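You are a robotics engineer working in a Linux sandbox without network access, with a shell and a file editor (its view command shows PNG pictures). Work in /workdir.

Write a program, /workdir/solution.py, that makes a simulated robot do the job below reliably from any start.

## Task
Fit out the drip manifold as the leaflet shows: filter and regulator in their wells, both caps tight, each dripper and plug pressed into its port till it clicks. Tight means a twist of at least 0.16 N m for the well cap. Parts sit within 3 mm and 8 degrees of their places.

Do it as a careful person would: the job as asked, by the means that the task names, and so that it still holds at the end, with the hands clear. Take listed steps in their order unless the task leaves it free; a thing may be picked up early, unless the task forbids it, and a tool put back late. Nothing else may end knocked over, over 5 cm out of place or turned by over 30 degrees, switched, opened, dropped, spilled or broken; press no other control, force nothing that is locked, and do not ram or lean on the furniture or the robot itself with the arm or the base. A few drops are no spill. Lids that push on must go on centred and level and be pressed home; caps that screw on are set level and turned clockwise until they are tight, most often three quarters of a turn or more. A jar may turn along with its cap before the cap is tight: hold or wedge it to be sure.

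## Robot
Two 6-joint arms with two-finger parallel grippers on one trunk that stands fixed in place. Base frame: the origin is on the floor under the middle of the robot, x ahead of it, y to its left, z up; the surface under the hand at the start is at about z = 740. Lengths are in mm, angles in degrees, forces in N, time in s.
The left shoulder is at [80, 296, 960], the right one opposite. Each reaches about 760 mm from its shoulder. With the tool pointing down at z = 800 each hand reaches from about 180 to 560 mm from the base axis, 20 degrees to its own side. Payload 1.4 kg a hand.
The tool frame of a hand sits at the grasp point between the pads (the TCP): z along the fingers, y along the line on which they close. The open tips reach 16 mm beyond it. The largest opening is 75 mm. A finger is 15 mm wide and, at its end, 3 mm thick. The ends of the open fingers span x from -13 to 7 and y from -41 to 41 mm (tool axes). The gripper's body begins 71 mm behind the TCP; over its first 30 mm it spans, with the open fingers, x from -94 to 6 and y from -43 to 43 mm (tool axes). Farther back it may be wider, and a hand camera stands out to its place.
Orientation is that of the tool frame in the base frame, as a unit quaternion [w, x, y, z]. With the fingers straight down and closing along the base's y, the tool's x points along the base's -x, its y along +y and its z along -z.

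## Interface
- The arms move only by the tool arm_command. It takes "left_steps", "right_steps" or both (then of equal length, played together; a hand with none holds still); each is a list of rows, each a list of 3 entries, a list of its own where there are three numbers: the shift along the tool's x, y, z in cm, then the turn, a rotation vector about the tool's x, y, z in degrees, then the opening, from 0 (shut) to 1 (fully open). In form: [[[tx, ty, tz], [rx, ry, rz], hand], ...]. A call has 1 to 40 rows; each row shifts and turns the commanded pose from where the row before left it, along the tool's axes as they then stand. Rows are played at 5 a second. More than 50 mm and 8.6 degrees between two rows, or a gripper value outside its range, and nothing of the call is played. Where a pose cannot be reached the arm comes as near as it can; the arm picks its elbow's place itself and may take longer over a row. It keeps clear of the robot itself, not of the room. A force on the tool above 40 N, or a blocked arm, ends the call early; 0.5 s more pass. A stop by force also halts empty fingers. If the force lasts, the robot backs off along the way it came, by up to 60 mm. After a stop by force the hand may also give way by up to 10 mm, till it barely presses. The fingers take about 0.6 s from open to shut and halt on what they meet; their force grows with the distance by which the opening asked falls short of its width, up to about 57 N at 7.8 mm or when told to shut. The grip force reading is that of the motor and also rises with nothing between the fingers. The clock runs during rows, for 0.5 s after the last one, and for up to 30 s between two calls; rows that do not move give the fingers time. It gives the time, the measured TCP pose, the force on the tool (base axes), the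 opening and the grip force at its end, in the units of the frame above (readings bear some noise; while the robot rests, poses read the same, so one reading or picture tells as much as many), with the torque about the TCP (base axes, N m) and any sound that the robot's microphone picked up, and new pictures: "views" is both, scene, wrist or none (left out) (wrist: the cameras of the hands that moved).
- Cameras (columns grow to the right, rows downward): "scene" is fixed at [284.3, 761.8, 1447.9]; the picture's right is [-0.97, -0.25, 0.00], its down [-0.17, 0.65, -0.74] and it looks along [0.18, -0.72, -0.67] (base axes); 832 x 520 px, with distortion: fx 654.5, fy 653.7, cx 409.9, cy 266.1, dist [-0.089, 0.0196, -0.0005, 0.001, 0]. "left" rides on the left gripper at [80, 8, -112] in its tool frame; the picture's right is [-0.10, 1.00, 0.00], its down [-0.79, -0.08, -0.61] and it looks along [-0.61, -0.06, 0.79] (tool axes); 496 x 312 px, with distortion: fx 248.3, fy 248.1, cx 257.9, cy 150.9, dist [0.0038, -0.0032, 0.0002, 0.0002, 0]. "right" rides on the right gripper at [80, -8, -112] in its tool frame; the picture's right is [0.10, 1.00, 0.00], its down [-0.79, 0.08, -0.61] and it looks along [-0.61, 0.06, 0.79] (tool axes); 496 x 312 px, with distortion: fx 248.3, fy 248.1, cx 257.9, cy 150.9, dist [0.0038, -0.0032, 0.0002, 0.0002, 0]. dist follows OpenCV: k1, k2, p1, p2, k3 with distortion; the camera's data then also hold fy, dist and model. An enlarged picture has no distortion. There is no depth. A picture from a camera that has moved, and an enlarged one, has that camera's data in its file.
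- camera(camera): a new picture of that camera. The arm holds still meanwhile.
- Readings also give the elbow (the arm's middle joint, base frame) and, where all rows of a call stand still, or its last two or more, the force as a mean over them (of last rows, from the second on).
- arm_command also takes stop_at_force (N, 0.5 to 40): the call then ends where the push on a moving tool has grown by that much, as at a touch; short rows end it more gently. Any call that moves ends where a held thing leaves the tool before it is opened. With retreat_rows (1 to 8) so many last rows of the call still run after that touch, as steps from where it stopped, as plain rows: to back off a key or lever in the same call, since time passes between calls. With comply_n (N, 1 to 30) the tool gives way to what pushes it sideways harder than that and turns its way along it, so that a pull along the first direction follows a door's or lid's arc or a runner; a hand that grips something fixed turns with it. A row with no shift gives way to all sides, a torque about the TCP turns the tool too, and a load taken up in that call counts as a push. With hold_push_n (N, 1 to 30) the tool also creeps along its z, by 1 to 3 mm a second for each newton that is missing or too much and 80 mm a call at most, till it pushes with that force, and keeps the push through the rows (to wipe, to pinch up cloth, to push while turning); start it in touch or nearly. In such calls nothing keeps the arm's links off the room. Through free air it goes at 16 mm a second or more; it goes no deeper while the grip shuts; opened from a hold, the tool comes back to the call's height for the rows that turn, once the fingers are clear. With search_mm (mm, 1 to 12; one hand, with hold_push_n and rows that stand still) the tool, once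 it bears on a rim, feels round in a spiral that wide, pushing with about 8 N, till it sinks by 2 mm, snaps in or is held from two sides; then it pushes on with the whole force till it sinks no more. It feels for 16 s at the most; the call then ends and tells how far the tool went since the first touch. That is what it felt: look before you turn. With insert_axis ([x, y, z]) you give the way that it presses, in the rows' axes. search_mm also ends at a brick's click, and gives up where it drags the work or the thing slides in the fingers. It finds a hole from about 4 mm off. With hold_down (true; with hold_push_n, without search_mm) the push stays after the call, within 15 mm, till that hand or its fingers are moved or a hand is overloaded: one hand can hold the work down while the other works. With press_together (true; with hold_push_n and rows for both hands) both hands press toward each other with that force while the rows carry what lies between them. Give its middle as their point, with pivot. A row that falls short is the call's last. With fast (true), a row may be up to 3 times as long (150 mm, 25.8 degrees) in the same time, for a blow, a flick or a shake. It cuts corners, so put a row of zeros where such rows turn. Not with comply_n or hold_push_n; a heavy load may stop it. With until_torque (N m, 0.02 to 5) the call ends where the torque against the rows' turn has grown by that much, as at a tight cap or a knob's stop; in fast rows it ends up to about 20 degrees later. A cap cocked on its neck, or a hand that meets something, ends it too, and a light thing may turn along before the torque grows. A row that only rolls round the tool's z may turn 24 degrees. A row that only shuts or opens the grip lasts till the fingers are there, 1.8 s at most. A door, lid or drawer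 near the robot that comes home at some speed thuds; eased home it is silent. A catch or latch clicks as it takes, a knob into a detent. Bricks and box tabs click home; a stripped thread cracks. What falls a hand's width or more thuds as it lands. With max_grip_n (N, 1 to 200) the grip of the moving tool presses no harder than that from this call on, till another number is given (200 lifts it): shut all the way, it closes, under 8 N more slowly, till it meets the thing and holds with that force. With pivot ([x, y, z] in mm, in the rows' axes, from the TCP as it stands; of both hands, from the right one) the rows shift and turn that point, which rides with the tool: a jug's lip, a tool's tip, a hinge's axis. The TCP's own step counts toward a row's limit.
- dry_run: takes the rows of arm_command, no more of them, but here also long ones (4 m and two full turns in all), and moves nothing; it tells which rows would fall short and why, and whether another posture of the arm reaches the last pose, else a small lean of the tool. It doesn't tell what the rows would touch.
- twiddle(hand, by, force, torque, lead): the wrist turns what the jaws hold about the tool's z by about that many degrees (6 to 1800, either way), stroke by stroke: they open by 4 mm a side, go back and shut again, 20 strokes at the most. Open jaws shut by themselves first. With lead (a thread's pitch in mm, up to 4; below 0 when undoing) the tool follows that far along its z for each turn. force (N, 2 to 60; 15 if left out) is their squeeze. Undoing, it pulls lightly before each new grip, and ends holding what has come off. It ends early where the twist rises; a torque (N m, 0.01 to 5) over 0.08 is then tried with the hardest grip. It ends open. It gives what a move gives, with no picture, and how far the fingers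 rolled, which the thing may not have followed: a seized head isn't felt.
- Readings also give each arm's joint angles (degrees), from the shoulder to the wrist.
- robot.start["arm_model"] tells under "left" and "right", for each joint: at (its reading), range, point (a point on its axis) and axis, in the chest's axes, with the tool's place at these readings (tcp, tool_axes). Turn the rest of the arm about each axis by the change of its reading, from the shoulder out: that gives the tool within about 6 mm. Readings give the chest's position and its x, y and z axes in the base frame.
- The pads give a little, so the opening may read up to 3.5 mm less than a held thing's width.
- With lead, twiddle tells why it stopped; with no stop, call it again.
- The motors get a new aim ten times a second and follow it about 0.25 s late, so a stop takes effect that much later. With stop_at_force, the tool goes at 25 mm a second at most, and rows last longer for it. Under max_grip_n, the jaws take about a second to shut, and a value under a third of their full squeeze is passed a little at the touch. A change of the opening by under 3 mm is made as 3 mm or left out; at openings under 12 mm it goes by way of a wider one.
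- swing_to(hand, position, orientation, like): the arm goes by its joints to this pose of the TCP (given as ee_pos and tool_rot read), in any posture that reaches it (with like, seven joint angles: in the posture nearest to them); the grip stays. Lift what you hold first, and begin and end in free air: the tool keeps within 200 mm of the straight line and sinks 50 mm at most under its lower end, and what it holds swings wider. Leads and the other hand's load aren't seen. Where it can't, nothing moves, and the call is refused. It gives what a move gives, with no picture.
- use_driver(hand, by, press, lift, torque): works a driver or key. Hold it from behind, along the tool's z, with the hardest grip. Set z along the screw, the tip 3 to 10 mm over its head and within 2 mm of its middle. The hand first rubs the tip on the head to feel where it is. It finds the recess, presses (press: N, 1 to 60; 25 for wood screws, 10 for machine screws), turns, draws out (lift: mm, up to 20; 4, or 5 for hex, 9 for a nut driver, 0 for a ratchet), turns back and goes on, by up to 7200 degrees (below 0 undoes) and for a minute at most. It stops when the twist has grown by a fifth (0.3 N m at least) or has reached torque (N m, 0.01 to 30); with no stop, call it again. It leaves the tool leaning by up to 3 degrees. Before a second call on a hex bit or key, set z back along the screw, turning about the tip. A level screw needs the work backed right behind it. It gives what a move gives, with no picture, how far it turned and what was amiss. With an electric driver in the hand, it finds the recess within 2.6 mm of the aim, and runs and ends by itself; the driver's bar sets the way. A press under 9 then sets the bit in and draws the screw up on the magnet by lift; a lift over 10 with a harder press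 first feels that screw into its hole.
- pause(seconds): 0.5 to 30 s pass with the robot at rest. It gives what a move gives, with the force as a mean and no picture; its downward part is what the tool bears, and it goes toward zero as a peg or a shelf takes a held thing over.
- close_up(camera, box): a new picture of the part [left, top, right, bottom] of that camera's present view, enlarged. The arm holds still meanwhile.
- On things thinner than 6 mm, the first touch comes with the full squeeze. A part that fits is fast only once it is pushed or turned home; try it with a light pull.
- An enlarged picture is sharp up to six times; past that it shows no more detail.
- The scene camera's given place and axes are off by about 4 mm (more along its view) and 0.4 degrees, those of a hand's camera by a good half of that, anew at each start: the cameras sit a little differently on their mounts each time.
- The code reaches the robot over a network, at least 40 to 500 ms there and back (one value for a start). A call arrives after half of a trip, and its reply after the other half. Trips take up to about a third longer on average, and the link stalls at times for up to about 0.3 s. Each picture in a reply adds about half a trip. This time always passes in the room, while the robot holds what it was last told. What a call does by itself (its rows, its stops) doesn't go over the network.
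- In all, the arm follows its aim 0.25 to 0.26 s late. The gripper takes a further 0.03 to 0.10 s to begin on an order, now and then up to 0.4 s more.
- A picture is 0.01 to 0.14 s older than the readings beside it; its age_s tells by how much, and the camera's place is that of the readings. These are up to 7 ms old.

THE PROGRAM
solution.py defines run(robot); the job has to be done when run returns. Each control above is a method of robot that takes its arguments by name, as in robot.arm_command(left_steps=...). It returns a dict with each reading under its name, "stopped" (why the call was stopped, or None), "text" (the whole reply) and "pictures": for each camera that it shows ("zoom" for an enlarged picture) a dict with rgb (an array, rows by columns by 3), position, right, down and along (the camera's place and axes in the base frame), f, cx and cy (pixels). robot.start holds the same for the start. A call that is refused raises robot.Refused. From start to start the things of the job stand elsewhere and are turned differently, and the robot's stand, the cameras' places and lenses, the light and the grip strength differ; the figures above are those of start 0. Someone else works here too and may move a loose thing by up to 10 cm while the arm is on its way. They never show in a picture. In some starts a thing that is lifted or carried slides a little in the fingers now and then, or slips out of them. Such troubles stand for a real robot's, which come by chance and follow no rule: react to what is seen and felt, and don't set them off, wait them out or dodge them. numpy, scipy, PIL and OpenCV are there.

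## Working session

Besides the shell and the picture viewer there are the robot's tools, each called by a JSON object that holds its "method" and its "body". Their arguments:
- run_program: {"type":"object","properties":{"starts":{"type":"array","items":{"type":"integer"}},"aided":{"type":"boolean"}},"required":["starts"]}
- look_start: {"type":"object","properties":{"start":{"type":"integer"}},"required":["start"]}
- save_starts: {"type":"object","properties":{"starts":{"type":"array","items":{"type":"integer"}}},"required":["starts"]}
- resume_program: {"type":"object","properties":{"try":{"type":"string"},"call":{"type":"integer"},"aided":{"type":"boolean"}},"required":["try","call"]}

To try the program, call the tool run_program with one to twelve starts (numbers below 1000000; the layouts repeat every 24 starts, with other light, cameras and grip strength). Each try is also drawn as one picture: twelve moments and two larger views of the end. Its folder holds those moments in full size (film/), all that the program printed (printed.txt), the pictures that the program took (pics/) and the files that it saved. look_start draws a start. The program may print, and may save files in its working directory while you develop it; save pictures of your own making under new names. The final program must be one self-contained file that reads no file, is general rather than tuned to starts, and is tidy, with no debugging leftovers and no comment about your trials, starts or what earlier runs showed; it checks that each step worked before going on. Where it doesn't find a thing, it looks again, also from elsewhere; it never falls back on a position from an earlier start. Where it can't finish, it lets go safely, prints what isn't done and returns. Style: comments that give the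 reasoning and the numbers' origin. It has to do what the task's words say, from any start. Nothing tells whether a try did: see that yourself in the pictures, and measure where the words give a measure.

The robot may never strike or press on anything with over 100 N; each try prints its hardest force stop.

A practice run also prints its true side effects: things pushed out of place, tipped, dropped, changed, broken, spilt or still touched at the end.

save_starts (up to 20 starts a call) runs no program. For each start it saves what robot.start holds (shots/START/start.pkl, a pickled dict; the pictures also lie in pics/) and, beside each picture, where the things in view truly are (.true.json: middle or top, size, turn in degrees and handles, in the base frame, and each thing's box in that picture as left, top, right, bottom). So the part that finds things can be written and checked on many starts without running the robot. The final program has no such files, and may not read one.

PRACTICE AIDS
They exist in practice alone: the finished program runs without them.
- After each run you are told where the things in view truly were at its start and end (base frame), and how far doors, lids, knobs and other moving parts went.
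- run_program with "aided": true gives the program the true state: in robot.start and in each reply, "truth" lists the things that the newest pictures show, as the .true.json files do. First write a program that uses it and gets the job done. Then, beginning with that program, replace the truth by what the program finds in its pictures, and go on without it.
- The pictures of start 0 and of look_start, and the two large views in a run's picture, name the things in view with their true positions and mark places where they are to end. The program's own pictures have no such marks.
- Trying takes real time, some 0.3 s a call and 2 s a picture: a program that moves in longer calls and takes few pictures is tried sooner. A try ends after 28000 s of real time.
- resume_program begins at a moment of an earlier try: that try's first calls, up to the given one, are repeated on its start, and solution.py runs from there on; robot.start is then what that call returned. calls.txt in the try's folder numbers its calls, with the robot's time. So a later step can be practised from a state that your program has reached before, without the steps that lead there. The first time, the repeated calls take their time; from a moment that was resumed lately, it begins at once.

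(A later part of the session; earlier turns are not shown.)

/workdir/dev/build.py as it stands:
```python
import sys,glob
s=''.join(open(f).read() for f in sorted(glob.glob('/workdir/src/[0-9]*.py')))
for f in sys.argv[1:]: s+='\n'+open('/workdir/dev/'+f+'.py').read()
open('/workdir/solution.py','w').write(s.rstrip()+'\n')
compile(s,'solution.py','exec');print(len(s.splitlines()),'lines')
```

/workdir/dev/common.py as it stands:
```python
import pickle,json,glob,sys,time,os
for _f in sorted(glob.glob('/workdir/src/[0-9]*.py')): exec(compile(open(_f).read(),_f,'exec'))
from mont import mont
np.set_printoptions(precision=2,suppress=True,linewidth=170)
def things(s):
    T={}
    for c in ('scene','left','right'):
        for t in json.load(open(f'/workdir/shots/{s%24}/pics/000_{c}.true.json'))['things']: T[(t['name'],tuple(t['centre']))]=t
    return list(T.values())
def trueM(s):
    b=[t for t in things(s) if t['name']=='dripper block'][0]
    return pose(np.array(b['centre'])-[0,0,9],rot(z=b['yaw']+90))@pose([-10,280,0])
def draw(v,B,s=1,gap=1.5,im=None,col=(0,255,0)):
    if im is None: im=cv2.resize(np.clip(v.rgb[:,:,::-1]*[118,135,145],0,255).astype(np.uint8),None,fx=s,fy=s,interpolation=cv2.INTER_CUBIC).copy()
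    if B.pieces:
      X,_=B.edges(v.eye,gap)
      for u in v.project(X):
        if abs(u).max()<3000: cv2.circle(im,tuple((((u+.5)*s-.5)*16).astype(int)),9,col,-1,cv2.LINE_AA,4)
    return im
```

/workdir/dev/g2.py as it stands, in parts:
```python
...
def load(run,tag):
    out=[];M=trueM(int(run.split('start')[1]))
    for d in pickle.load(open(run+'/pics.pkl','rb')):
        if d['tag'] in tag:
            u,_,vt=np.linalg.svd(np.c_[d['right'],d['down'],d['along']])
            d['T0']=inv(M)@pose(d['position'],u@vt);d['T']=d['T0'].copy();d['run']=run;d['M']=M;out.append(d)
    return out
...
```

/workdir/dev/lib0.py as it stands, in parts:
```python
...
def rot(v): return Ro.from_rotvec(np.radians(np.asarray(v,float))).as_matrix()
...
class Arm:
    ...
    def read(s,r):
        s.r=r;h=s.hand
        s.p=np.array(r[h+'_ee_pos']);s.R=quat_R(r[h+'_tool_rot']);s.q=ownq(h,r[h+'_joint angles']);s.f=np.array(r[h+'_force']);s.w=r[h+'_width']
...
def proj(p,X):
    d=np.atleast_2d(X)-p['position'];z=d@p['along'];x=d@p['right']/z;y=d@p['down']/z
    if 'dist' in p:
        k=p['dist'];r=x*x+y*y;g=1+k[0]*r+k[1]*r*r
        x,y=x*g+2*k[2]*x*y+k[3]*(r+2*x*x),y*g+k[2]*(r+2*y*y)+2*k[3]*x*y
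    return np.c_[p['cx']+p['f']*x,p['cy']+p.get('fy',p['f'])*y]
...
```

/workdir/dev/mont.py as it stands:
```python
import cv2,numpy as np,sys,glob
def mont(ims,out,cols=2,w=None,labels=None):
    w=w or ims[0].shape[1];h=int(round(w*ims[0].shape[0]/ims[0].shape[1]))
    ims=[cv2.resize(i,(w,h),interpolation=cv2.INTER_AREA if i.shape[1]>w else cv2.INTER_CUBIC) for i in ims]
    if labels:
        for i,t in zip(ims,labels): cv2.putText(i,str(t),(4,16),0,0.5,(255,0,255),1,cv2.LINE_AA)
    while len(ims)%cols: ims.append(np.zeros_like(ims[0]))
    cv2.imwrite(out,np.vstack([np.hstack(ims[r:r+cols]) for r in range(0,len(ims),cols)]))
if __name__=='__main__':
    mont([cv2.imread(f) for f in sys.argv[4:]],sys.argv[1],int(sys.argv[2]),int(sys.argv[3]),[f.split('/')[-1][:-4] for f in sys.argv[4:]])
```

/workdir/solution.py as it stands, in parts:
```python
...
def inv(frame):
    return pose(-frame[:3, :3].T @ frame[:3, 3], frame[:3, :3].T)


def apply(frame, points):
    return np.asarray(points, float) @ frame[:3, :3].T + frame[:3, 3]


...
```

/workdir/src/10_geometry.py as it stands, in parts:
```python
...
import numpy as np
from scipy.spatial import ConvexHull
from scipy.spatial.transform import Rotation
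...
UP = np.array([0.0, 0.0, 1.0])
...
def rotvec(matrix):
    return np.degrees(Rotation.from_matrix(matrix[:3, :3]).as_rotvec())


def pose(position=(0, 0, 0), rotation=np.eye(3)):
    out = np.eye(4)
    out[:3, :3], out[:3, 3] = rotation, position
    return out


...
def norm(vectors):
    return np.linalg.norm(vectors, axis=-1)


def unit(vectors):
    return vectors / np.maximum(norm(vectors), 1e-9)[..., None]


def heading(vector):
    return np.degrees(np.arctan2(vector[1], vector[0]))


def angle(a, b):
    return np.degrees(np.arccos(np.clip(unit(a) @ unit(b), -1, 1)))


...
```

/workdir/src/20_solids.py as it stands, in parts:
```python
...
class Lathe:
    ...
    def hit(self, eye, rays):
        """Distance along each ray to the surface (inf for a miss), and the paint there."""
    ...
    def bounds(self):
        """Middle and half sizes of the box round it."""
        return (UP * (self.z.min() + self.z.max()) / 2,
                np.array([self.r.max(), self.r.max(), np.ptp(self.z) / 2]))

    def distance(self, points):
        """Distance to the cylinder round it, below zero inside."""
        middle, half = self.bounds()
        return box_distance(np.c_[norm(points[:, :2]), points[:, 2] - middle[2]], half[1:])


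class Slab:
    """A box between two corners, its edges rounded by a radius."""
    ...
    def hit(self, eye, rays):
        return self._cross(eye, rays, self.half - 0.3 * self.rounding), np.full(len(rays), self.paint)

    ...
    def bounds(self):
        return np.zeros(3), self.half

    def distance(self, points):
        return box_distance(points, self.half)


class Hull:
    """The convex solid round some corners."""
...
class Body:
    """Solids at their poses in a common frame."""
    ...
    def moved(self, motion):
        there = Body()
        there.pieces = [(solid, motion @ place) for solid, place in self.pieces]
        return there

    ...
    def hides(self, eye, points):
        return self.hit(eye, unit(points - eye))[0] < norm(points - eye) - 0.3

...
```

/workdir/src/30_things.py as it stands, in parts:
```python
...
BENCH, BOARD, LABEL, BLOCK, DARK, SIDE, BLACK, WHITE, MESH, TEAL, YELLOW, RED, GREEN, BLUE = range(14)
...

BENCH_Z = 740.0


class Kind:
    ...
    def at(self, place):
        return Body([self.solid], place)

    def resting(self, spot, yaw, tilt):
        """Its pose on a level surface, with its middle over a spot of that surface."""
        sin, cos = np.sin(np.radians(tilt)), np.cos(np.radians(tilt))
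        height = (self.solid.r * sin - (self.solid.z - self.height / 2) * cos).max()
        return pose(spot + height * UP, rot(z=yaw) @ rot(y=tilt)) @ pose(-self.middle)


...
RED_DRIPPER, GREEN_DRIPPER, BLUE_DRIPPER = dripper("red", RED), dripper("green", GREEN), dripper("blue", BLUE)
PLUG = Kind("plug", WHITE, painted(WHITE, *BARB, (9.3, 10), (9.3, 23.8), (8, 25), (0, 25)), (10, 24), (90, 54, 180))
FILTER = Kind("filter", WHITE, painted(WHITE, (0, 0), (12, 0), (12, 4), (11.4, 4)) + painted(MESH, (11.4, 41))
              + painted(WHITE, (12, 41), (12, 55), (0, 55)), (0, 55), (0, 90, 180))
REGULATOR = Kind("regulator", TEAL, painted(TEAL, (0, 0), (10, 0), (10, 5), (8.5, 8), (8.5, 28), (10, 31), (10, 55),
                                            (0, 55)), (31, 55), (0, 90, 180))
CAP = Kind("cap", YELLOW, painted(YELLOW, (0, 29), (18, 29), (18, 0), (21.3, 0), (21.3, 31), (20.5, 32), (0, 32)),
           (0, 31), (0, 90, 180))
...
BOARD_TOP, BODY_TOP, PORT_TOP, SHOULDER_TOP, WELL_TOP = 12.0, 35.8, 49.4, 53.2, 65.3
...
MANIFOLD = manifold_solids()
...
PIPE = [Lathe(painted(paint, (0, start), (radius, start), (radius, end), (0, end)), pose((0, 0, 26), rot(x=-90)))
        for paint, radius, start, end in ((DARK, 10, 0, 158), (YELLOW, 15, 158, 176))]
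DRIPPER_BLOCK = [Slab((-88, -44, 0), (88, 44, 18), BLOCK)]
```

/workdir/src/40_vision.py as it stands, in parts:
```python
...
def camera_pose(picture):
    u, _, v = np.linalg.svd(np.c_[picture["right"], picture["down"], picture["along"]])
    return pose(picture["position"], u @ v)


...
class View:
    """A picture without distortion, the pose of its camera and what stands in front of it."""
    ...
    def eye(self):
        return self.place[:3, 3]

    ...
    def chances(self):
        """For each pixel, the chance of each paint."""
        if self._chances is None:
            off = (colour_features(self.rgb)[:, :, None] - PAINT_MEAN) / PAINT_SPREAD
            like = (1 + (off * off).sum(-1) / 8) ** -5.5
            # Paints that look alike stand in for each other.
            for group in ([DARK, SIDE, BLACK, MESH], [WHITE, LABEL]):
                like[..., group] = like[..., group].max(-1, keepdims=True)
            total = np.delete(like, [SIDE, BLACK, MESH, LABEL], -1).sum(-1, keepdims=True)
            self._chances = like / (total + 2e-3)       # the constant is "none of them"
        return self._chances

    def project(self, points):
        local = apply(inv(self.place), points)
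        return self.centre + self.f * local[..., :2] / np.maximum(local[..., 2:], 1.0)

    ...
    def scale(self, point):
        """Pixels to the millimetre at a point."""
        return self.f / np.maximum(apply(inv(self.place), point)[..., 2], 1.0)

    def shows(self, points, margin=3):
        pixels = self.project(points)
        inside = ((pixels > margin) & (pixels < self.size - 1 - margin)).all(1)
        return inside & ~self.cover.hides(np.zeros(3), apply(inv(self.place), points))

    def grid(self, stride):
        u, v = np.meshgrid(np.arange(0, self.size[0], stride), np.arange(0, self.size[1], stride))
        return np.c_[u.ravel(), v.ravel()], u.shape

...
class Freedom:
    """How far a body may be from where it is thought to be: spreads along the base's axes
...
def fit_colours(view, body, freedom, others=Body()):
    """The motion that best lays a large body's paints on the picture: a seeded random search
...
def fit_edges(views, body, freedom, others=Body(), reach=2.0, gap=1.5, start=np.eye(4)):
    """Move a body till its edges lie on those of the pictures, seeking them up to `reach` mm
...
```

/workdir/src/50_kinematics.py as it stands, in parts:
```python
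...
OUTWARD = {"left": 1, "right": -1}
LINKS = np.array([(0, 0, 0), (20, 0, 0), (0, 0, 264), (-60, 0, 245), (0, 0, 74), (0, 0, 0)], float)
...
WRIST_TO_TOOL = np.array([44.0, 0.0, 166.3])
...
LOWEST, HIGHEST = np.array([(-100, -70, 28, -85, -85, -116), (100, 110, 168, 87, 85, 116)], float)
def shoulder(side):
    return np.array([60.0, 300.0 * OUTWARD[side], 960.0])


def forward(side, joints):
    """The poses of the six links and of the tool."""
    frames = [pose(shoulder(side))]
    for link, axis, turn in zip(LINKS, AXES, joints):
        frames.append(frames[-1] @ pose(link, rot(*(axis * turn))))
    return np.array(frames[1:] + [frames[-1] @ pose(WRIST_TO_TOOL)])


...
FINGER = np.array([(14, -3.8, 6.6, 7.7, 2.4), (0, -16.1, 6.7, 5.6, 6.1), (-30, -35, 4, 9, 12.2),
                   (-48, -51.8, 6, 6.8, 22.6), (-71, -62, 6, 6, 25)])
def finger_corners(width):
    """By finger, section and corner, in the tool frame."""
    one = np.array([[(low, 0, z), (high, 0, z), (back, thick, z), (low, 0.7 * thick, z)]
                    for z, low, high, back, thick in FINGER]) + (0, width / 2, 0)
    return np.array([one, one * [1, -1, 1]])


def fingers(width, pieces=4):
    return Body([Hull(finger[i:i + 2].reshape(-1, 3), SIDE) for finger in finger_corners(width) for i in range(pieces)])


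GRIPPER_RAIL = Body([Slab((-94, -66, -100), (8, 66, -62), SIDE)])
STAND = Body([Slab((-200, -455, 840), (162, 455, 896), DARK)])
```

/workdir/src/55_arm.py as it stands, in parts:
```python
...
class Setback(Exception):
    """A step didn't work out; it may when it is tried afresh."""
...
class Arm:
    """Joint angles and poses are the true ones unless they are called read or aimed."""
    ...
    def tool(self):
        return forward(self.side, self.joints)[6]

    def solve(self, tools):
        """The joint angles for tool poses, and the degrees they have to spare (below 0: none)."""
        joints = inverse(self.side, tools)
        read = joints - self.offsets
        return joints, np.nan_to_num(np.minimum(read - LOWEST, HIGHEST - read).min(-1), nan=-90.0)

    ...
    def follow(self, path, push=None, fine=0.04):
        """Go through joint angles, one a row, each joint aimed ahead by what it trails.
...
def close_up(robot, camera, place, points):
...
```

```bash
cd /workdir && cat runs/009_start0/out.txt | tr -s ' '
```

```text
15 j 1 1 
 mv [ 0 1 0 13 4 7 32 6 5 3 15 8 12 5 8 7 1 11 9 24 14 3 17 -1 9 13] 
 lag [17 26 35 32 38 41 19 23 28 35 29 32 30 35 37 40 49 48 49 34 30 37 30 41 42 39]
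15 j 1 -1 
 mv [ 0 -8 -4 -1 -13 0 -15 1 -2 -6 -30 -6 -24 -1 -10 0 -9 -4 -29 -2 -8 -11 -21 2 -2 -15] 
 lag [-18 -20 -26 -35 -31 -41 -37 -47 -55 -59 -39 -43 -29 -38 -38 -48 -49 -55 -36 -44 -46 -45 -35 -46 -54 -49]
15 j 2 1 
 mv [ 0 0 0 0 1 1 0 0 0 1 0 -2 0 0 0 19 10 0 0 27 1 22 0 0 44 10] 
 lag [ 57 67 77 87 96 105 115 125 135 144 154 166 176 186 196 187 187 197 207 190 199 188 198 208 174 174]
15 j 2 -1 
 mv [ 0 0 -1 0 -4 0 -1 0 0 0 0 -11 -1 -19 -1 -30 -1 0 -10 -12 0 -15 -1 -64 4 -1] 
 lag [ -49 -59 -68 -78 -84 -94 -104 -113 -124 -134 -144 -143 -152 -143 -152 -133 -142 -152 -152 -150 -160 -155 -164 -110 -124 -133]
15 j 3 1 
 mv [ 0 1 0 8 24 0 -1 0 15 0 0 3 1 28 -2 3 1 20 1 4 20 0 0 57 0 -3] 
 lag [ 60 69 79 81 68 77 88 98 93 103 113 120 129 111 123 131 140 130 139 145 135 145 155 108 118 131]
15 j 3 -1 
 mv [ 0 -11 0 -4 -21 -23 -15 -1 0 -8 -7 -34 0 0 -1 -27 -1 -8 -1 -42 -1 0 0 -9 -5 -30] 
 lag [-31 -31 -41 -47 -36 -23 -18 -27 -37 -40 -42 -18 -28 -38 -48 -31 -40 -41 -50 -18 -28 -37 -48 -48 -53 -33]
15 j 4 1 
 mv [ 0 11 -3 0 1 1 0 0 84 -5 -1 8 1 0 0 0 0 88 0 -6 29 0 0 0 8 1] 
 lag [32 32 45 54 63 72 82 92 18 33 44 46 55 65 75 85 95 17 27 42 23 34 44 54 55 64]
15 j 4 -1 
 mv [ 0 2 0 0 -3 0 0 0 3 0 -1 -40 -1 4 0 -35 -9 3 -13 -31 3 0 -41 5 4 0] 
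 lag [ -47 -60 -70 -80 -86 -96 -106 -116 -129 -139 -149 -118 -127 -141 -151 -126 -127 -140 -137 -117 -130 -140 -109 -124 -138 -148]
15 j 5 1 
 mv [ 0 0 0 -1 11 0 0 0 0 1 19 0 0 41 17 0 1 10 0 21 9 0 39 1 1 9] 
 lag [ 37 47 57 67 67 77 87 96 106 115 106 116 126 95 87 97 106 106 116 106 106 116 87 96 106 107]
15 j 5 -1 
 mv [ 0 -1 0 1 -12 -1 0 0 -19 -2 0 2 -1 -60 0 0 1 -1 0 -47 -13 0 1 -1 -19 0] 
 lag [ -30 -40 -50 -60 -59 -68 -78 -88 -79 -87 -97 -110 -118 -68 -78 -88 -99 -108 -118 -80 -78 -88 -99 -108 -99 -109]
55 j 1 1 
 mv [ 0 7 6 0 14 3 8 14 12 2 13 25 12 12 7 0 10 12 15 8 23 12 7 4 5 24] 
 lag [17 21 25 35 31 38 40 36 34 42 39 24 22 20 24 34 34 32 27 29 16 15 17 23 28 14]
55 j 1 -1 
 mv [ 0 -4 -6 -8 4 -4 -1 -3 0 -36 -5 -8 0 -29 -13 -17 0 -1 -3 -29 -5 -27 -3 0 -25 -9] 
 lag [-13 -20 -24 -25 -40 -46 -55 -62 -72 -46 -51 -53 -63 -44 -41 -34 -44 -53 -60 -41 -46 -29 -36 -46 -31 -32]
55 j 2 1 
 mv [ 0 0 0 0 1 0 0 0 4 0 18 -1 8 15 3 21 -1 25 0 7 6 23 -1 23 -1 18] 
 lag [ 57 67 77 87 96 107 117 127 132 142 135 145 147 142 149 138 149 134 144 147 152 138 149 136 147 138]
55 j 2 -1 
 mv [ 0 -3 0 -1 0 -1 -9 -2 -8 -15 -3 -1 -28 -3 -1 -26 -13 -1 -20 -1 -18 -17 -12 -8 -12 -4] 
 lag [ -57 -64 -74 -83 -93 -102 -103 -111 -112 -107 -114 -123 -104 -111 -120 -104 -101 -110 -100 -109 -101 -94 -92 -95 -93 -98]
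55 j 3 1 
 mv [ 0 0 1 3 5 1 8 1 0 24 21 30 19 1 18 10 0 20 21 3 0 0 38 -3 4 17] 
 lag [ 58 68 78 84 89 98 101 110 120 106 95 75 66 75 67 66 76 66 55 62 71 81 54 67 73 66]
55 j 3 -1 
 mv [ 0 -1 0 3 -1 -3 0 -27 0 -24 -7 -2 -28 -1 -2 -27 -4 -4 0 -31 -12 -2 0 -29 -17 -22] 
 lag [ -57 -66 -76 -89 -98 -105 -115 -98 -108 -94 -97 -105 -87 -96 -104 -87 -93 -99 -108 -87 -85 -94 -104 -85 -78 -66]
55 j 4 1 
 mv [ 0 0 0 0 0 0 61 0 0 0 0 0 60 0 0 0 0 0 0 91 9 0 0 0 0 0] 
 lag [ 47 57 67 77 87 97 47 57 67 77 87 97 47 57 67 76 86 97 107 26 27 37 47 57 67 77]
55 j 4 -1 
 mv [ 0 0 0 0 0 0 0 0 0 0 0 -9 0 0 -1 -41 -10 0 0 0 -1 0 -39 -11 -1 0] 
 lag [ -39 -49 -59 -69 -79 -89 -99 -109 -118 -128 -138 -139 -149 -159 -168 -137 -137 -148 -158 -167 -177 -187 -158 -157 -167 -177]
55 j 5 1 
 mv [ 0 -2 2 0 0 -1 0 0 40 2 1 0 29 11 -3 11 13 0 -2 59 10 0 0 1 0 19] 
 lag [ 38 50 58 68 78 89 99 109 80 88 97 107 88 87 100 100 97 107 119 70 70 80 90 99 109 99]
55 j 5 -1 
 mv [ 0 -2 -7 0 0 0 0 -50 0 0 9 -11 0 -59 10 0 0 -11 1 -50 0 1 0 -41 0 0] 
 lag [-40 -48 -51 -61 -71 -81 -91 -50 -60 -70 -89 -88 -98 -49 -69 -79 -89 -88 -99 -59 -69 -80 -90 -59 -69 -79]
```

```bash
cd /workdir
export OMP_NUM_THREADS=1 OPENBLAS_NUM_THREADS=1; rm -f v/a.jpg; cat > /tmp/t.py <<'E'
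import sys;sys.path.insert(0,'dev')
from common import *
for s in range(24):
    for t in things(s):
        if t['name'][:3] not in('red','gre','blu','bla','mes','pre','wel','dri'): print(s,t['name'],apply(inv(trueM(s)),t['centre']),t['size'],t['yaw'],t['tilt'],t['foot_top_z'])
ims=[pickle.load(open(f'runs/008_start{s}/pics.pkl','rb'))[0]['rgb'][:,:,::-1].copy() for s in (0,12)]
mont(ims,'v/a.jpg',2)
E
python /tmp/t.py
```

```text
(no output)
```

View /workdir/v/a.jpg

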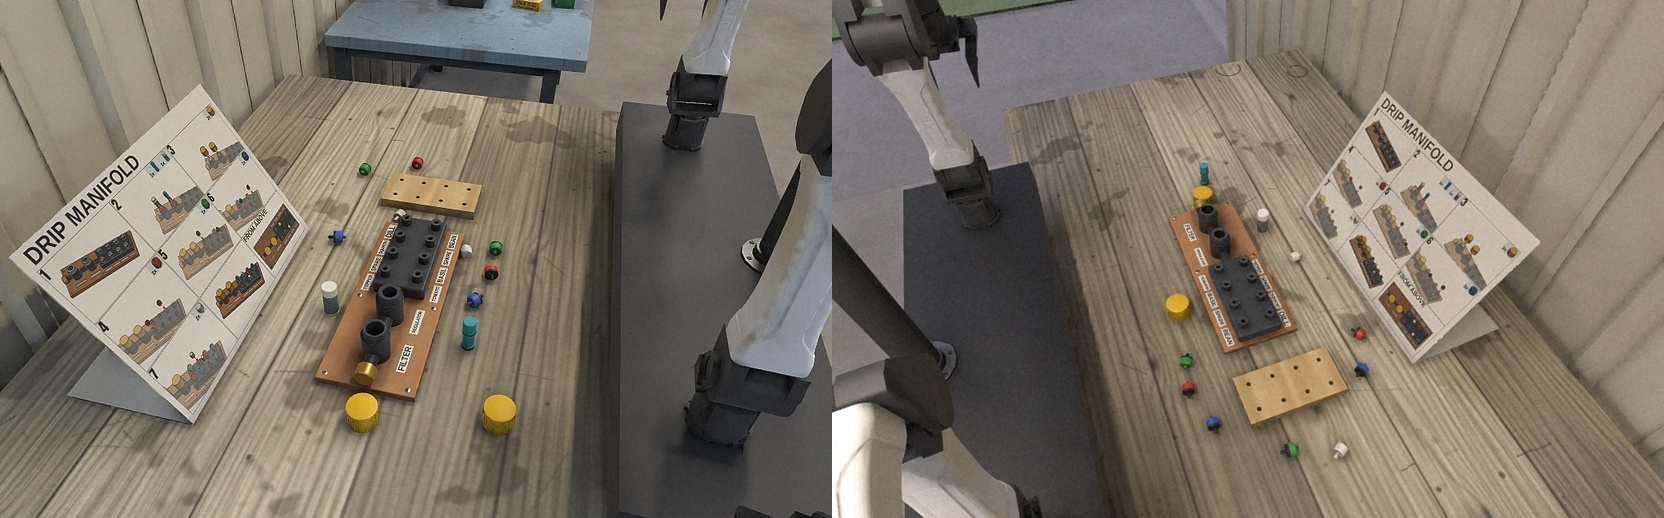

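```bash
cd /workdir && export OMP_NUM_THREADS=1 OPENBLAS_NUM_THREADS=1; cat > /tmp/t.py <<'E'
import sys;sys.path.insert(0,'dev')
from common import *
import lib0
from scipy.optimize import least_squares
P={s:pickle.load(open(f'runs/008_start{s}/pics.pkl','rb'))[0] for s in (0,12)}
O={0:[(9,256),(201,85),(309,222),(192,423)],12:[(552,91),(708,251),(584,363),(464,211)]}
S={s:pickle.load(open(f'shots/{s}/start.pkl','rb'))['pictures']['scene'] for s in (1,2,6)}
P.update(S);O.update({1:[(521,80),(667,155),(571,301),(456,203)],2:[(99,155),(243,50),(323,166),(222,306)],6:[(484,61),(604,138),(511,274),(415,176)]})
for s in O:
    def f(x):
        T=trueM(s)@pose([x[0],x[1],1],rot(z=x[2])@rot(y=x[3]));W,L=x[4:6]
        return (lib0.proj(P[s],apply(T,[[0,W/2,L],[0,-W/2,L],[0,-W/2,0],[0,W/2,0]]))-O[s]).ravel()
    r=least_squares(f,[200,0,0,30,380,300.]);print(s,r.x,r.fun.std())
for s,u in((0,(69,397)),(12,(665,330)),(0,(283,75)),(0,(617,108)),(12,(169,109)),(12,(462,52))):
    print(least_squares(lambda x:lib0.proj(P[s],apply(trueM(s),[*x,0]))[0]-u,[200,0.]).x)
for s,u in((0,(622,103)),(0,(757,116)),(12,(72,186)),(12,(197,162))):
    print([least_squares(lambda x:lib0.proj(P[s],np.r_[x,z])[0]-u,[200,0.]).x for z in (880,893)])
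E
python /tmp/t.py
```

```text
0 [202.66  63.81   0.27  30.93 431.81 298.9 ] 1.3768331814528028
12 [ 220.13 -108.45    3.52   33.28  433.82  294.02] 2.8231373618126945
1 [226.07  29.94  -4.06  29.69 403.56 302.06] 0.7711654435601698
2 [ 206.15 -130.07   -5.51   30.58  438.82  300.02] 2.079826869584001
6 [232.18  82.93  -3.84  32.81 406.9  298.08] 1.1571114747939522
[385.08 286.38]
[ 419.53 -314.63]
[ 492.17 -708.52]
[-336.15 -741.97]
[-374.87  722.56]
[462.27 700.95]
[array([ 162.59, -386.92]), array([ 165.37, -360.62])]
[array([ -79.21, -397.31]), array([ -70.88, -370.78])]
[array([-72.74, 414.94]), array([-67.01, 397.86])]
[array([163.42, 399.84]), array([165.03, 383.03])]
```

```bash
cd /workdir && cat >> src/30_things.py <<'E'
# The leaflet is an A3 card that leans back by 30 degrees on a flat foot; its frame is at its lower edge.
LEAFLET = [Hull([rot(y=30) @ (x, y, z) + UP for x in (0, 2) for y in (-210, 210) for z in (0, 297)], LABEL),
           Slab((2, -210, 0), (175, 210, 1), LABEL)]


E
cat > src/45_finding.py <<'E'


def on_level(view, pixels, level):
    """Where the rays through some pixels meet a level."""
    rays = view.rays(pixels)
    return view.eye + rays * (level - view.eye[2]) / np.minimum(rays[:, 2:], -1e-3)


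def patches(view, paint, level, known=Body()):
    """The patches of a paint that no known thing accounts for, as points on a level,
    each with the area (mm2) that it shows to the camera."""
    mask = cv2.morphologyEx((view.chances[..., paint] > 0.5).astype(np.uint8), cv2.MORPH_OPEN, np.ones((2, 2)))
    pixels = np.argwhere(mask)[:, ::-1]
    points = on_level(view, pixels, level)
    mask[pixels[:, 1], pixels[:, 0]] = view.shows(points) & np.isinf(known.hit(view.eye, view.rays(pixels))[0])
    count, labels, stats, _ = cv2.connectedComponentsWithStats(mask)
    labels = labels[pixels[:, 1], pixels[:, 0]]
    found = [points[labels == i] for i in range(1, count) if stats[i, cv2.CC_STAT_AREA] > 8]
    return sorted(((patch, (view.scale(patch) ** -2.0).sum()) for patch in found), key=lambda pair: -pair[1])


def match_part(view, kind, places, others):
    """Slide each of some poses of a part over the picture to where its colours fit best.
    Gives (score, pose, ray to its middle there), best first. A perfect fit scores 1, a bare bench 0."""
    middle = apply(places[0], kind.middle)
    stride = max(1, int(view.scale(middle) * 0.9))
    half = int((0.5 * np.hypot(kind.height, 2 * kind.radius) + 4) * view.scale(middle) / stride)
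    window = stride * np.mgrid[-half:half + 1, -half:half + 1][::-1].reshape(2, -1).T
    pixels, shape = view.grid(stride)
    depth, behind = (others + view.cover.moved(view.place)).hit(view.eye, view.rays(pixels))
    open_to_view = (depth > norm(middle - view.eye) - kind.radius / 2).reshape(shape)
    # A colour that a known thing would show there anyway tells nothing.
    votes = {paint: ((2 * view.chances[::stride, ::stride, paint] - 1) * open_to_view
                     * (ALIKE[behind] != ALIKE[paint]).reshape(shape)).astype(np.float32)
             for paint in set(kind.solid.paint)}
    matches = []
    for place in places:
        paints = kind.at(place).hit(view.eye, view.rays(view.project(apply(place, kind.middle)) + window))[1]
        paints = paints.reshape(2 * half + 1, -1)
        around = (cv2.dilate((paints >= 0).astype(np.uint8), np.ones((7, 7))) > 0) & (paints < 0)
        score = -cv2.filter2D(np.maximum(votes[kind.paint], 0), -1, around.astype(np.float32))
        for paint, vote in votes.items():
            score += cv2.filter2D(vote, -1, (paints == paint).astype(np.float32), borderType=cv2.BORDER_CONSTANT)
        matches.append((score.max(), (paints >= 0).sum(), place, view.rays(pixels[[score.argmax()]])[0]))
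    matches.sort(key=lambda match: -match[0])
    return [(0.5 + 0.5 * score / matches[0][1], place, ray) for score, _, place, ray in matches]


def fit_resting_part(view, kind, spot, others):
    """The pose of a part that rests on the level of a spot, somewhere in the picture,
    with the quality of the fit."""
    places = [kind.resting(spot, yaw, tilt) for tilt in kind.tilts for yaw in (range(0, 360, 15) if tilt % 180 else [0])]
    fits = []
    for score, place, ray in match_part(view, kind, places, others):
        if len(fits) == 4 or score < 0.3:
            break
        if all(angle(place[:3, 2], other[:3, 2]) > 25 for _, other, _ in fits):
            old = apply(place, kind.middle)
            middle = view.eye + ray * (old[2] - view.eye[2]) / min(ray[2], -1e-3)
            place = pose(middle - old) @ place
            motion, quality = fit_edges([view], kind.at(place), Freedom(middle, (4, 4, 1), (0.3, 0.3, 8)), others, gap=1.0)
            fits.append((score + quality, motion @ place, quality))
    return max(fits, key=lambda fit: fit[0])[1:] if fits else (None, 0.0)


E
python - <<'E'
s=open('src/30_things.py').read()
s=s.replace('''
BENCH_Z = 740.0
''','''# Paints that differ only in brightness can't be told apart by colour and stand in for each other.
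ALIKE = np.array([BENCH, BOARD, WHITE, BLOCK, DARK, DARK, DARK, WHITE, DARK, TEAL, YELLOW, RED, GREEN, BLUE, BENCH])

BENCH_Z = 740.0
''')
open('src/30_things.py','w').write(s)
s=open('src/40_vision.py').read()
s=s.replace('''            # Paints that look alike stand in for each other.
            for group in ([DARK, SIDE, BLACK, MESH], [WHITE, LABEL]):
                like[..., group] = like[..., group].max(-1, keepdims=True)
            total = np.delete(like, [SIDE, BLACK, MESH, LABEL], -1).sum(-1, keepdims=True)
''','''            for group in (ALIKE[:-1] == DARK, ALIKE[:-1] == WHITE):
                like[..., group] = like[..., group].max(-1, keepdims=True)
            total = like[..., np.unique(ALIKE)].sum(-1, keepdims=True)
''')
open('src/40_vision.py','w').write(s.rstrip()+'\n')
E
cat >> dev/common.py <<'E'
def undist(d):
    d=dict(d);K=np.array([[d['f'],0,d['cx']],[0,d['fy'],d['cy']],[0,0,1]]);K2=K.copy();K2[1,1]=d['f']
    d['rgb']=cv2.undistort(d['rgb'],K,np.array(d.pop('dist')),None,K2);return d
KIND={'red':RED_DRIPPER,'gre':GREEN_DRIPPER,'blu':BLUE_DRIPPER,'bla':PLUG,'mes':FILTER,'pre':REGULATOR,'wel':CAP}
E
export OMP_NUM_THREADS=1 OPENBLAS_NUM_THREADS=1; rm -f v/a.jpg; cat > /tmp/t.py <<'E'
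import sys;sys.path.insert(0,'dev')
from common import *
P_=pickle.load(open('runs/007_start0/pics.pkl','rb'))
bench={}
for h in ('left','right'):
    bench[h]=np.median(np.vstack([d['rgb'][:120].reshape(-1,3) for d in P_ if d['tag']=='wide' and d['cam']==h]),0)
ims=[];L=[];t0=time.time()
for d in P_:
    if d['tag']!='part':continue
    t=d['thing'];k=KIND[t['name'][:3]];C=camera_pose(d);v=View(d,C,bench[d['cam']],(fingers(d['w'])+GRIPPER_RAIL).moved(inv(C)@pose(d['p'],d['R'])))
    pl,q=fit_resting_part(v,k,np.r_[t['centre'][:2],740],Body())
    ims.append(draw(v,k.at(pl) if pl is not None else Body(),1,.7));L.append('%.2f'%q)
print((time.time()-t0)/36)
mont(ims,'v/a.jpg',6,300,L)
E
python /tmp/t.py
```

```text
0.35283723804685807
```

View /workdir/v/a.jpg

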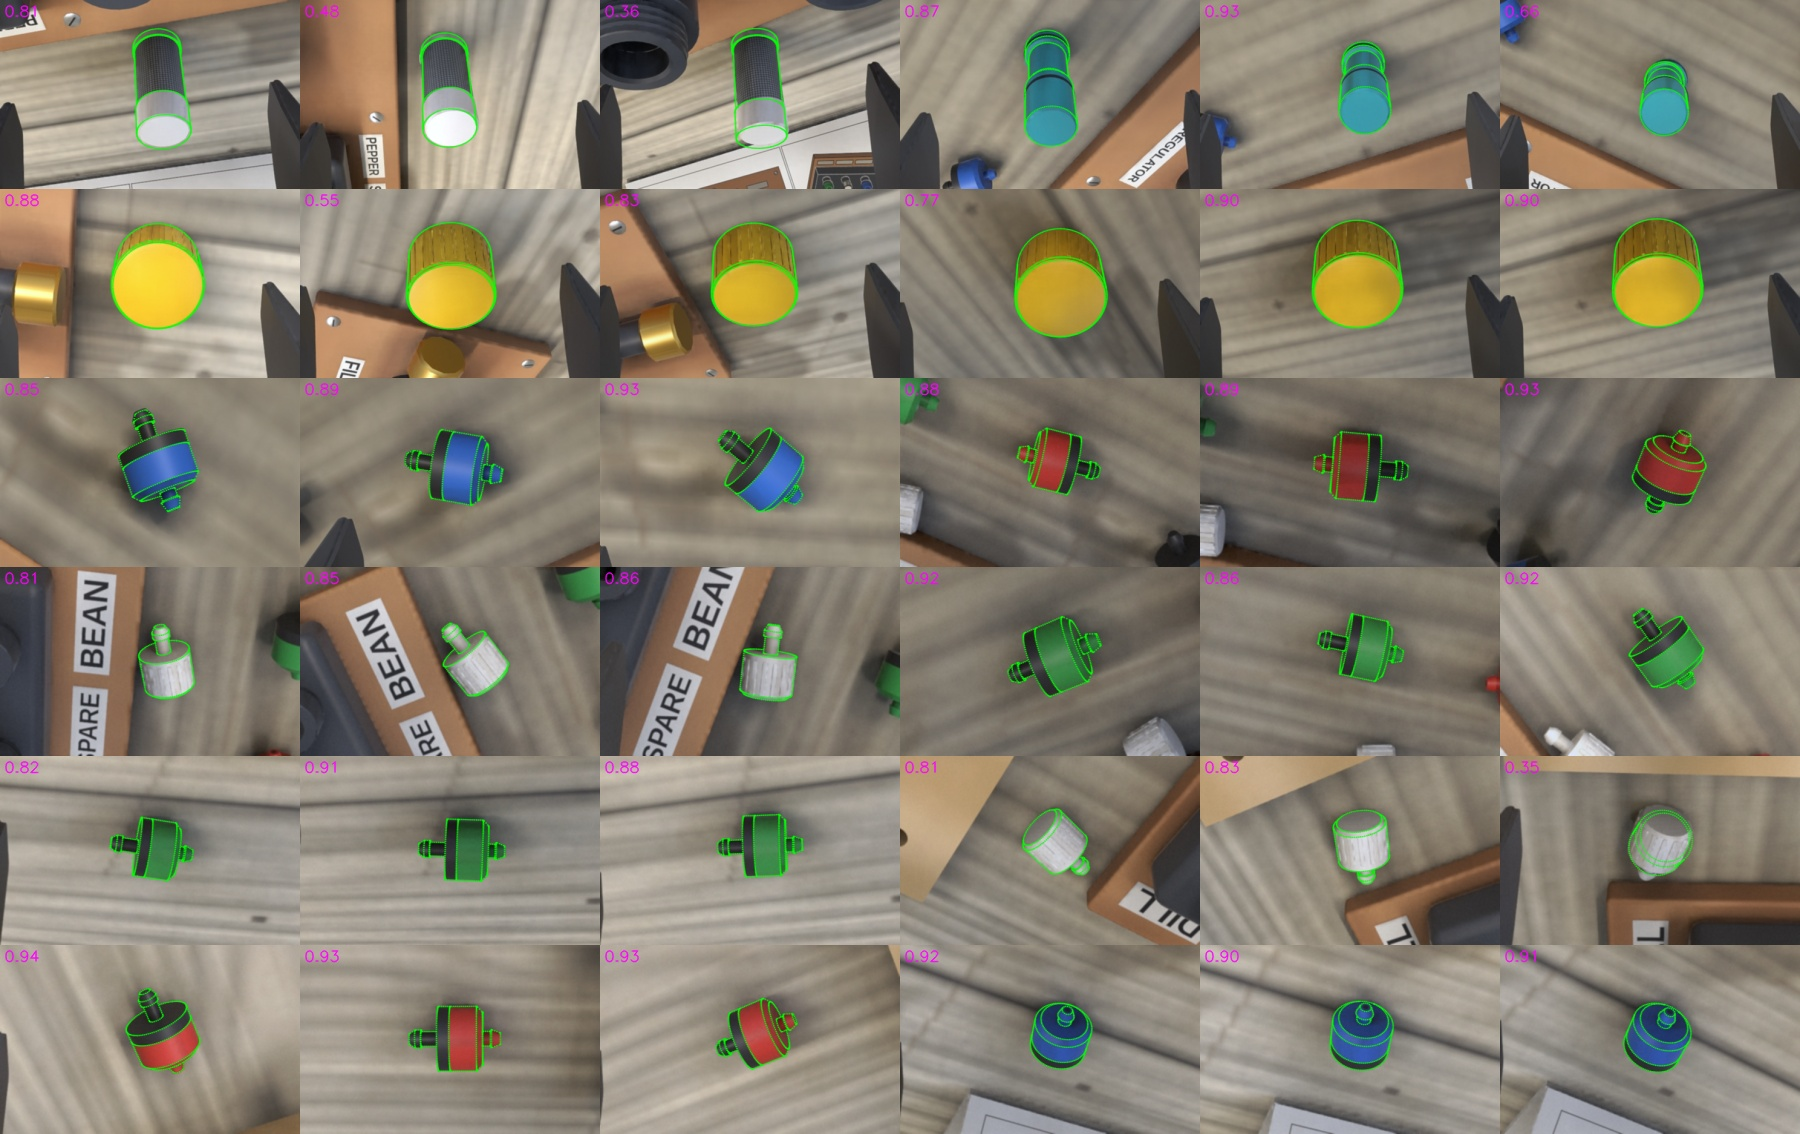

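```bash
cd /workdir && python - <<'E'
s=open('src/50_kinematics.py').read()
s=s[:s.index('GRIPPER_RAIL =')]+'''GRIPPER_RAIL = Body([Slab((-94, -66, -100), (8, 66, -62), SIDE)])
STAND = Body([Slab((-100, -455, 800), (165, 455, 896), DARK)])


def hand_balls(side, width):
    """Balls (x, y, z, radius) in the tool frame that cover the hand. They include the room that
    each piece needs, which grows from the fingertips back because the wrist's angle is unsure."""
    corners, balls = finger_corners(width), []
    for z in (14, 9, 4, -2, -9, -17, -26, -37, -48, -60):
        at = np.interp(-z, -FINGER[:, 0], range(len(FINGER)))
        section = corners[:, int(at)] + at % 1 * (corners[:, int(at) + 1] - corners[:, int(at)])
        for share in np.linspace(0, 1, 2 + (14 - z) // 14):
            points = (share * section[:, [0, 3]] + (1 - share) * section[:, [1, 2]]).reshape(-1, 3)
            balls += [(*point, (14 - z) / 25) for point in points]
    balls += [(x, y, -86, 18) for x in np.linspace(-82, -6, 5) for y in np.linspace(-34, 34, 4)]
    balls += [(-44, 0, z, 38) for z in (-115, -140, -166)]
    return np.array(balls + [(x, 8 * OUTWARD[side], -126, 14) for x in (15, 40, 62)] + [(88, 9 * OUTWARD[side], -122, 24)])


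def arm_balls(side, tools, joints, hand):
    """The middles and radii of balls that cover the arm beyond its elbow, for each of some poses."""
    yaw, lean, pitch = np.radians([joints[:, 0], joints[:, 1], joints[:, 1:4].sum(1)])[..., None]
    ahead = np.c_[np.cos(yaw), np.sin(yaw), 0 * yaw]
    wrist = tools[:, :3, 3] - tools[:, :3, :3] @ WRIST_TO_TOOL
    elbow = shoulder(side) + LINKS[1, 0] * ahead + LINKS[2, 2] * (np.sin(lean) * ahead + np.cos(lean) * UP)
    knuckle = wrist - LINKS[4, 2] * (np.sin(pitch) * ahead + np.cos(pitch) * UP)
    motor = wrist + 68 * (np.sin(pitch) * UP - np.cos(pitch) * ahead)
    links = np.stack([motor] + [elbow + share * (knuckle - elbow) for share in np.linspace(0, 1, 5)], 1)
    middles = np.einsum("nij,kj->nki", tools[:, :3, :3], hand[:, :3]) + tools[:, None, :3, 3]
    return np.concatenate([middles, links], 1), np.r_[hand[:, 3], np.full(6, 55)]


'''
open('src/50_kinematics.py','w').write(s)
s=open('src/20_solids.py').read()
s=s[:s.index('    def distance(self, points):\n        least')]+'''    def distance(self, points, up_to):
        """Each point's distance from the body, where it is less than its own limit."""
        least = np.ones(len(points)) * up_to
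        for solid, place in self.pieces:
            middle, half = solid.bounds()
            beyond = abs(points - apply(place, middle)) - abs(place[:3, :3]) @ half
            near = np.flatnonzero((beyond[:, 2] < least) & (beyond[:, 1] < least) & (beyond[:, 0] < least))
            least[near] = np.minimum(least[near], solid.distance(apply(inv(place), points[near])))
        return least


'''
open('src/20_solids.py','w').write(s)
s=open('src/10_geometry.py').read()
s=s.rstrip()+'''


def cube(middle, half):
    """The corners of a box."""
    return middle + (2 * np.indices((2, 2, 2)).reshape(3, -1).T - 1) * half


def pointing(yaw, lean):
    """A tool's rotation: fingers down, then leant toward a heading with the camera on the low side."""
    return rot(z=yaw) @ rot(y=180 - lean)


'''
open('src/10_geometry.py','w').write(s)
s=open('src/10_geometry.py').read().replace("from scipy.spatial import ConvexHull","from scipy.optimize import least_squares\nfrom scipy.spatial import ConvexHull")
open('src/10_geometry.py','w').write(s)
E
cat > src/60_workplace.py <<'E'
# --------------------------------------------------------------------------------------
# The workplace: what is where, and how an arm gets about in it.
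# --------------------------------------------------------------------------------------

class Part:
    def __init__(self, kind, place):
        self.kind, self.place, self.seat = kind, place, None

    @property
    def middle(self):
        return apply(self.place, self.kind.middle)


class Workplace:
    def __init__(self, robot):
        self.robot, self.arms = robot, [Arm(robot, side) for side in OUTWARD]
        self.manifold = self.block = self.leaflet = None
        self.parts = []

    def things(self, but=()):
        """All that is known to stand on the bench."""
        body = STAND
        for solids, place in ((MANIFOLD, self.manifold), (PIPE, self.manifold), (DRIPPER_BLOCK, self.block),
                              (LEAFLET, self.leaflet)):
            if place is not None and solids not in but:
                body += Body(solids, place)
        held = [arm.held for arm in self.arms]
        return sum((part.kind.at(part.place) for part in self.parts if part not in [*but, *held]), body)

    def room(self, arm, tools, width, but=(), up_to=25.0):
        """The gap between the arm and all else at each of some tool poses; -99 where it can't reach."""
        joints, spare = arm.solve(tools)
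        hand, gaps = hand_balls(arm.side, width), np.full(len(tools), -99.0)
        if arm.held is not None and arm.held not in but:
            kind = arm.held.kind
            hand = np.vstack([hand] + [(*apply(arm.grip, z * UP), kind.radius + 2) for z in (4, kind.height - 4)])
        middles, radii = arm_balls(arm.side, tools[spare >= 0], joints[spare >= 0], hand)
        free = np.minimum(middles[..., 2] - BENCH_Z, radii + up_to)
        free = self.things(but).distance(middles.reshape(-1, 3), free.ravel()).reshape(free.shape)
        gaps[spare >= 0] = (free - radii).min(1)
        return gaps

    def travel(self, arm, goal):
        """Take an arm to some joint angles, over an arch as high as the things on the way call for."""
        for other in self.arms:
            if other is not arm and abs(other.read - parked(other)).max() > 15 and not np.array_equal(goal, parked(arm)):
                self.travel(other, parked(other))
        start = arm.joints
        for arch in (0, 8, 16, 28, 42):
            count = int(max(abs(goal - start).max(), 2 * arch) / 5) + 2
            share = (1 - np.cos(np.linspace(0, np.pi, count + 1)))[:, None] / 2
            path = start + share * (goal - start) - arch * np.sqrt(abs(np.sin(np.pi * share))) * np.eye(6)[1]
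            path[1:-1] = np.clip(path[1:-1], LOWEST + arm.offsets + 0.1, HIGHEST + arm.offsets - 0.1)
            tools = np.array([forward(arm.side, joints)[6] for joints in path])
            gaps = self.room(arm, tools, arm.width)
            # Near its ends the way can't be clearer than the ends are.
            ends = np.maximum(gaps[[0, -1]], 0) - 1.5 + 0.15 * norm(tools[:, None, :3, 3] - tools[[0, -1], :3, 3])
            if (gaps >= np.minimum(ends.min(1), 24))[1:-1].all():
                return arm.follow(path[1:])
        raise Setback(f"the {arm.side} arm finds no clear way")

    def viewpoints(self, arm, target, distance):
        """Joint angles from which the hand's camera sees a point just beyond the fingertips, nearest first."""
        sight = unit(np.array([-0.42, 0.0, 0.9]))
        tools = np.array([pose(target, pointing(yaw, lean)) @ pose(-arm.mount[:3, 3] - distance * sight)
                          for yaw in range(-150, 151, 15) for lean in range(-30, 41, 10)])
        tools = tools[(self.room(arm, tools, 75) > 20) & (arm.solve(tools)[1] > 4)]
        return sorted(arm.solve(tools)[0], key=lambda joints: abs(joints - arm.joints).max())


def parked(arm):
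    """Folded out to the side, clear of the other arm and of the scene camera's view."""
    return np.array([85.0 * OUTWARD[arm.side], -5, 105, 70, 0, 0])


E
cat > src/65_eyes.py <<'E'
# --------------------------------------------------------------------------------------
# Looking: finding the things, and finding out by how much the arms' readings are off.
# --------------------------------------------------------------------------------------

KINDS = [FILTER, REGULATOR, CAP, RED_DRIPPER, GREEN_DRIPPER, BLUE_DRIPPER, PLUG]
GOOD_FIT = 0.5      # share of a model's edges that a picture must bear out


class Eyes:
    def __init__(self, place):
        self.place, self.robot = place, place.robot
        self.scene_pose, self.bench_colour = camera_pose(self.robot.start["pictures"]["scene"]), np.ones(3)
        self.sightings = []

    def scene(self, points=None):
        return View(close_up(self.robot, "scene", self.scene_pose, points), self.scene_pose, self.bench_colour)

    def colour_of_bench(self, views):
        colours = []
        for view in views:
            pixels = view.grid(6)[0]
            points = on_level(view, pixels, BENCH_Z)
            bare = ((abs(points[:, :2] - (450, 0)) < (230, 480)).all(1) & view.shows(points)
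                    & ~self.place.things().hides(view.eye, points))
            colours.append(view.rgb[pixels[bare, 1], pixels[bare, 0]])
        return np.median(np.vstack(colours), axis=0)

    def find_manifold(self, view):
        """The board's colour gives its middle and its length; the whole model tells which end is which."""
        found = [patch for patch, _ in patches(view, BOARD, BENCH_Z + BOARD_TOP) if norm(patch[0, :2]) < 900]
        if not found:
            return
        first = found[0].mean(0)
        points = np.vstack([patch for patch in found if norm(patch.mean(0) - first) < 200])
        middle = np.r_[cv2.minAreaRect(points[:, :2].astype(np.float32))[0], BENCH_Z]
        yaw, best = heading(np.linalg.svd(points - points.mean(0), full_matrices=False)[2][0]), GOOD_FIT
        for guess in (pose(middle, rot(z=yaw + turn)) for turn in (90, -90)):
            guess = fit_colours(view, Body(MANIFOLD + PIPE, guess), Freedom(middle, (30, 30, 0.1), (0.01, 0.01, 8))) @ guess
            motion, quality = fit_edges([view], Body(MANIFOLD, guess), Freedom(middle, 5, (0.3, 0.3, 2)),
                                        Body(PIPE, guess), reach=5, gap=4)
            if quality > best:
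                best, self.place.manifold = quality, motion @ guess

    def find_furniture(self, view):
        """The dripper block lies near the manifold's end; the leaflet stands somewhere behind it."""
        place = self.place
        place.block = place.leaflet = None
        guess = place.manifold @ pose((225, 0, 0))
        for spread in (90, 15):
            freedom = Freedom(guess[:3, 3], (spread, spread, 0.1), (0.01, 0.01, 3))
            guess = fit_colours(view, Body(LEAFLET, guess), freedom, place.things()) @ guess
        place.leaflet = guess
        for patch, area in patches(view, BLOCK, BENCH_Z + 14, place.things())[:1]:
            if area > 3000:
                middle, size, turn = cv2.minAreaRect(patch[:, :2].astype(np.float32))
                guess = pose((*middle, BENCH_Z), rot(z=turn + 90 * (size[0] < size[1])))
                freedom = Freedom(guess[:3, 3], (8, 8, 0.1), (0.01, 0.01, 4))
                guess = fit_colours(view, Body(DRIPPER_BLOCK, guess), freedom, place.things()) @ guess
                place.block = fit_edges([view], Body(DRIPPER_BLOCK, guess), freedom, place.things(), 4, 3)[0] @ guess


E
export OMP_NUM_THREADS=1 OPENBLAS_NUM_THREADS=1; rm -f v/a.jpg; cat > /tmp/t.py <<'E'
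import sys;sys.path.insert(0,'dev')
from common import *
ims=[]
for s in range(24):
    class R: start=pickle.load(open(f'shots/{s}/start.pkl','rb'))
    W=Workplace(R);E=Eyes(W);d=undist(R.start['pictures']['scene']);t0=time.time()
    E.bench_colour=E.colour_of_bench([View(d,E.scene_pose,np.ones(3))]);v=View(d,E.scene_pose,E.bench_colour)
    GOOD_FIT=.1;E.find_manifold(v);e=inv(trueM(s))@W.manifold if W.manifold is not None else np.eye(4)
    if norm(e[:3,3])>30 or norm(rotvec(e))>5 or W.manifold is None:W.manifold=trueM(s)
    E.find_furniture(v);l=inv(W.manifold)@W.leaflet;b=inv(W.manifold)@W.block if W.block is not None else np.eye(4)
    print(s,'%.1f'%(time.time()-t0),e[:3,3],rotvec(e)[2:],l[:2,3],rotvec(l)[2:],b[:2,3],rotvec(b)[2:])
    im=draw(v,W.things(),1,4)
    for a in W.arms:
        m,r=arm_balls(a.side,a.tool[None],a.joints[None],hand_balls(a.side,75))
        for c,rr in zip(m[0],r): cv2.circle(im,tuple(v.project(c).astype(int)),int(rr*v.scale(c)),(0,255,255),1) if s%6==0 else 0
    ims.append(im)
mont(ims,'v/a.jpg',4,500)
E
python /tmp/t.py
```

```text
Traceback (most recent call last):
  File "/tmp/t.py", line 7, in <module>
    E.bench_colour=E.colour_of_bench([View(d,E.scene_pose,np.ones(3))]);v=View(d,E.scene_pose,E.bench_colour)
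                   ~~~~~~~~~~~~~~~~~^^^^^^^^^^^^^^^^^^^^^^^^^^^^^^^^^^^
  File "/workdir/src/65_eyes.py", line 24, in colour_of_bench
    & ~self.place.things().hides(view.eye, points))
       ~~~~~~~~~~~~~~~~~^^
  File "/workdir/src/60_workplace.py", line 27, in things
    held = [arm.held for arm in self.arms]
            ^^^^^^^^
AttributeError: 'Arm' object has no attribute 'held'
```

View /workdir/v/a.jpg

```text
The path /workdir/v/a.jpg does not exist. Please provide a valid path.
```

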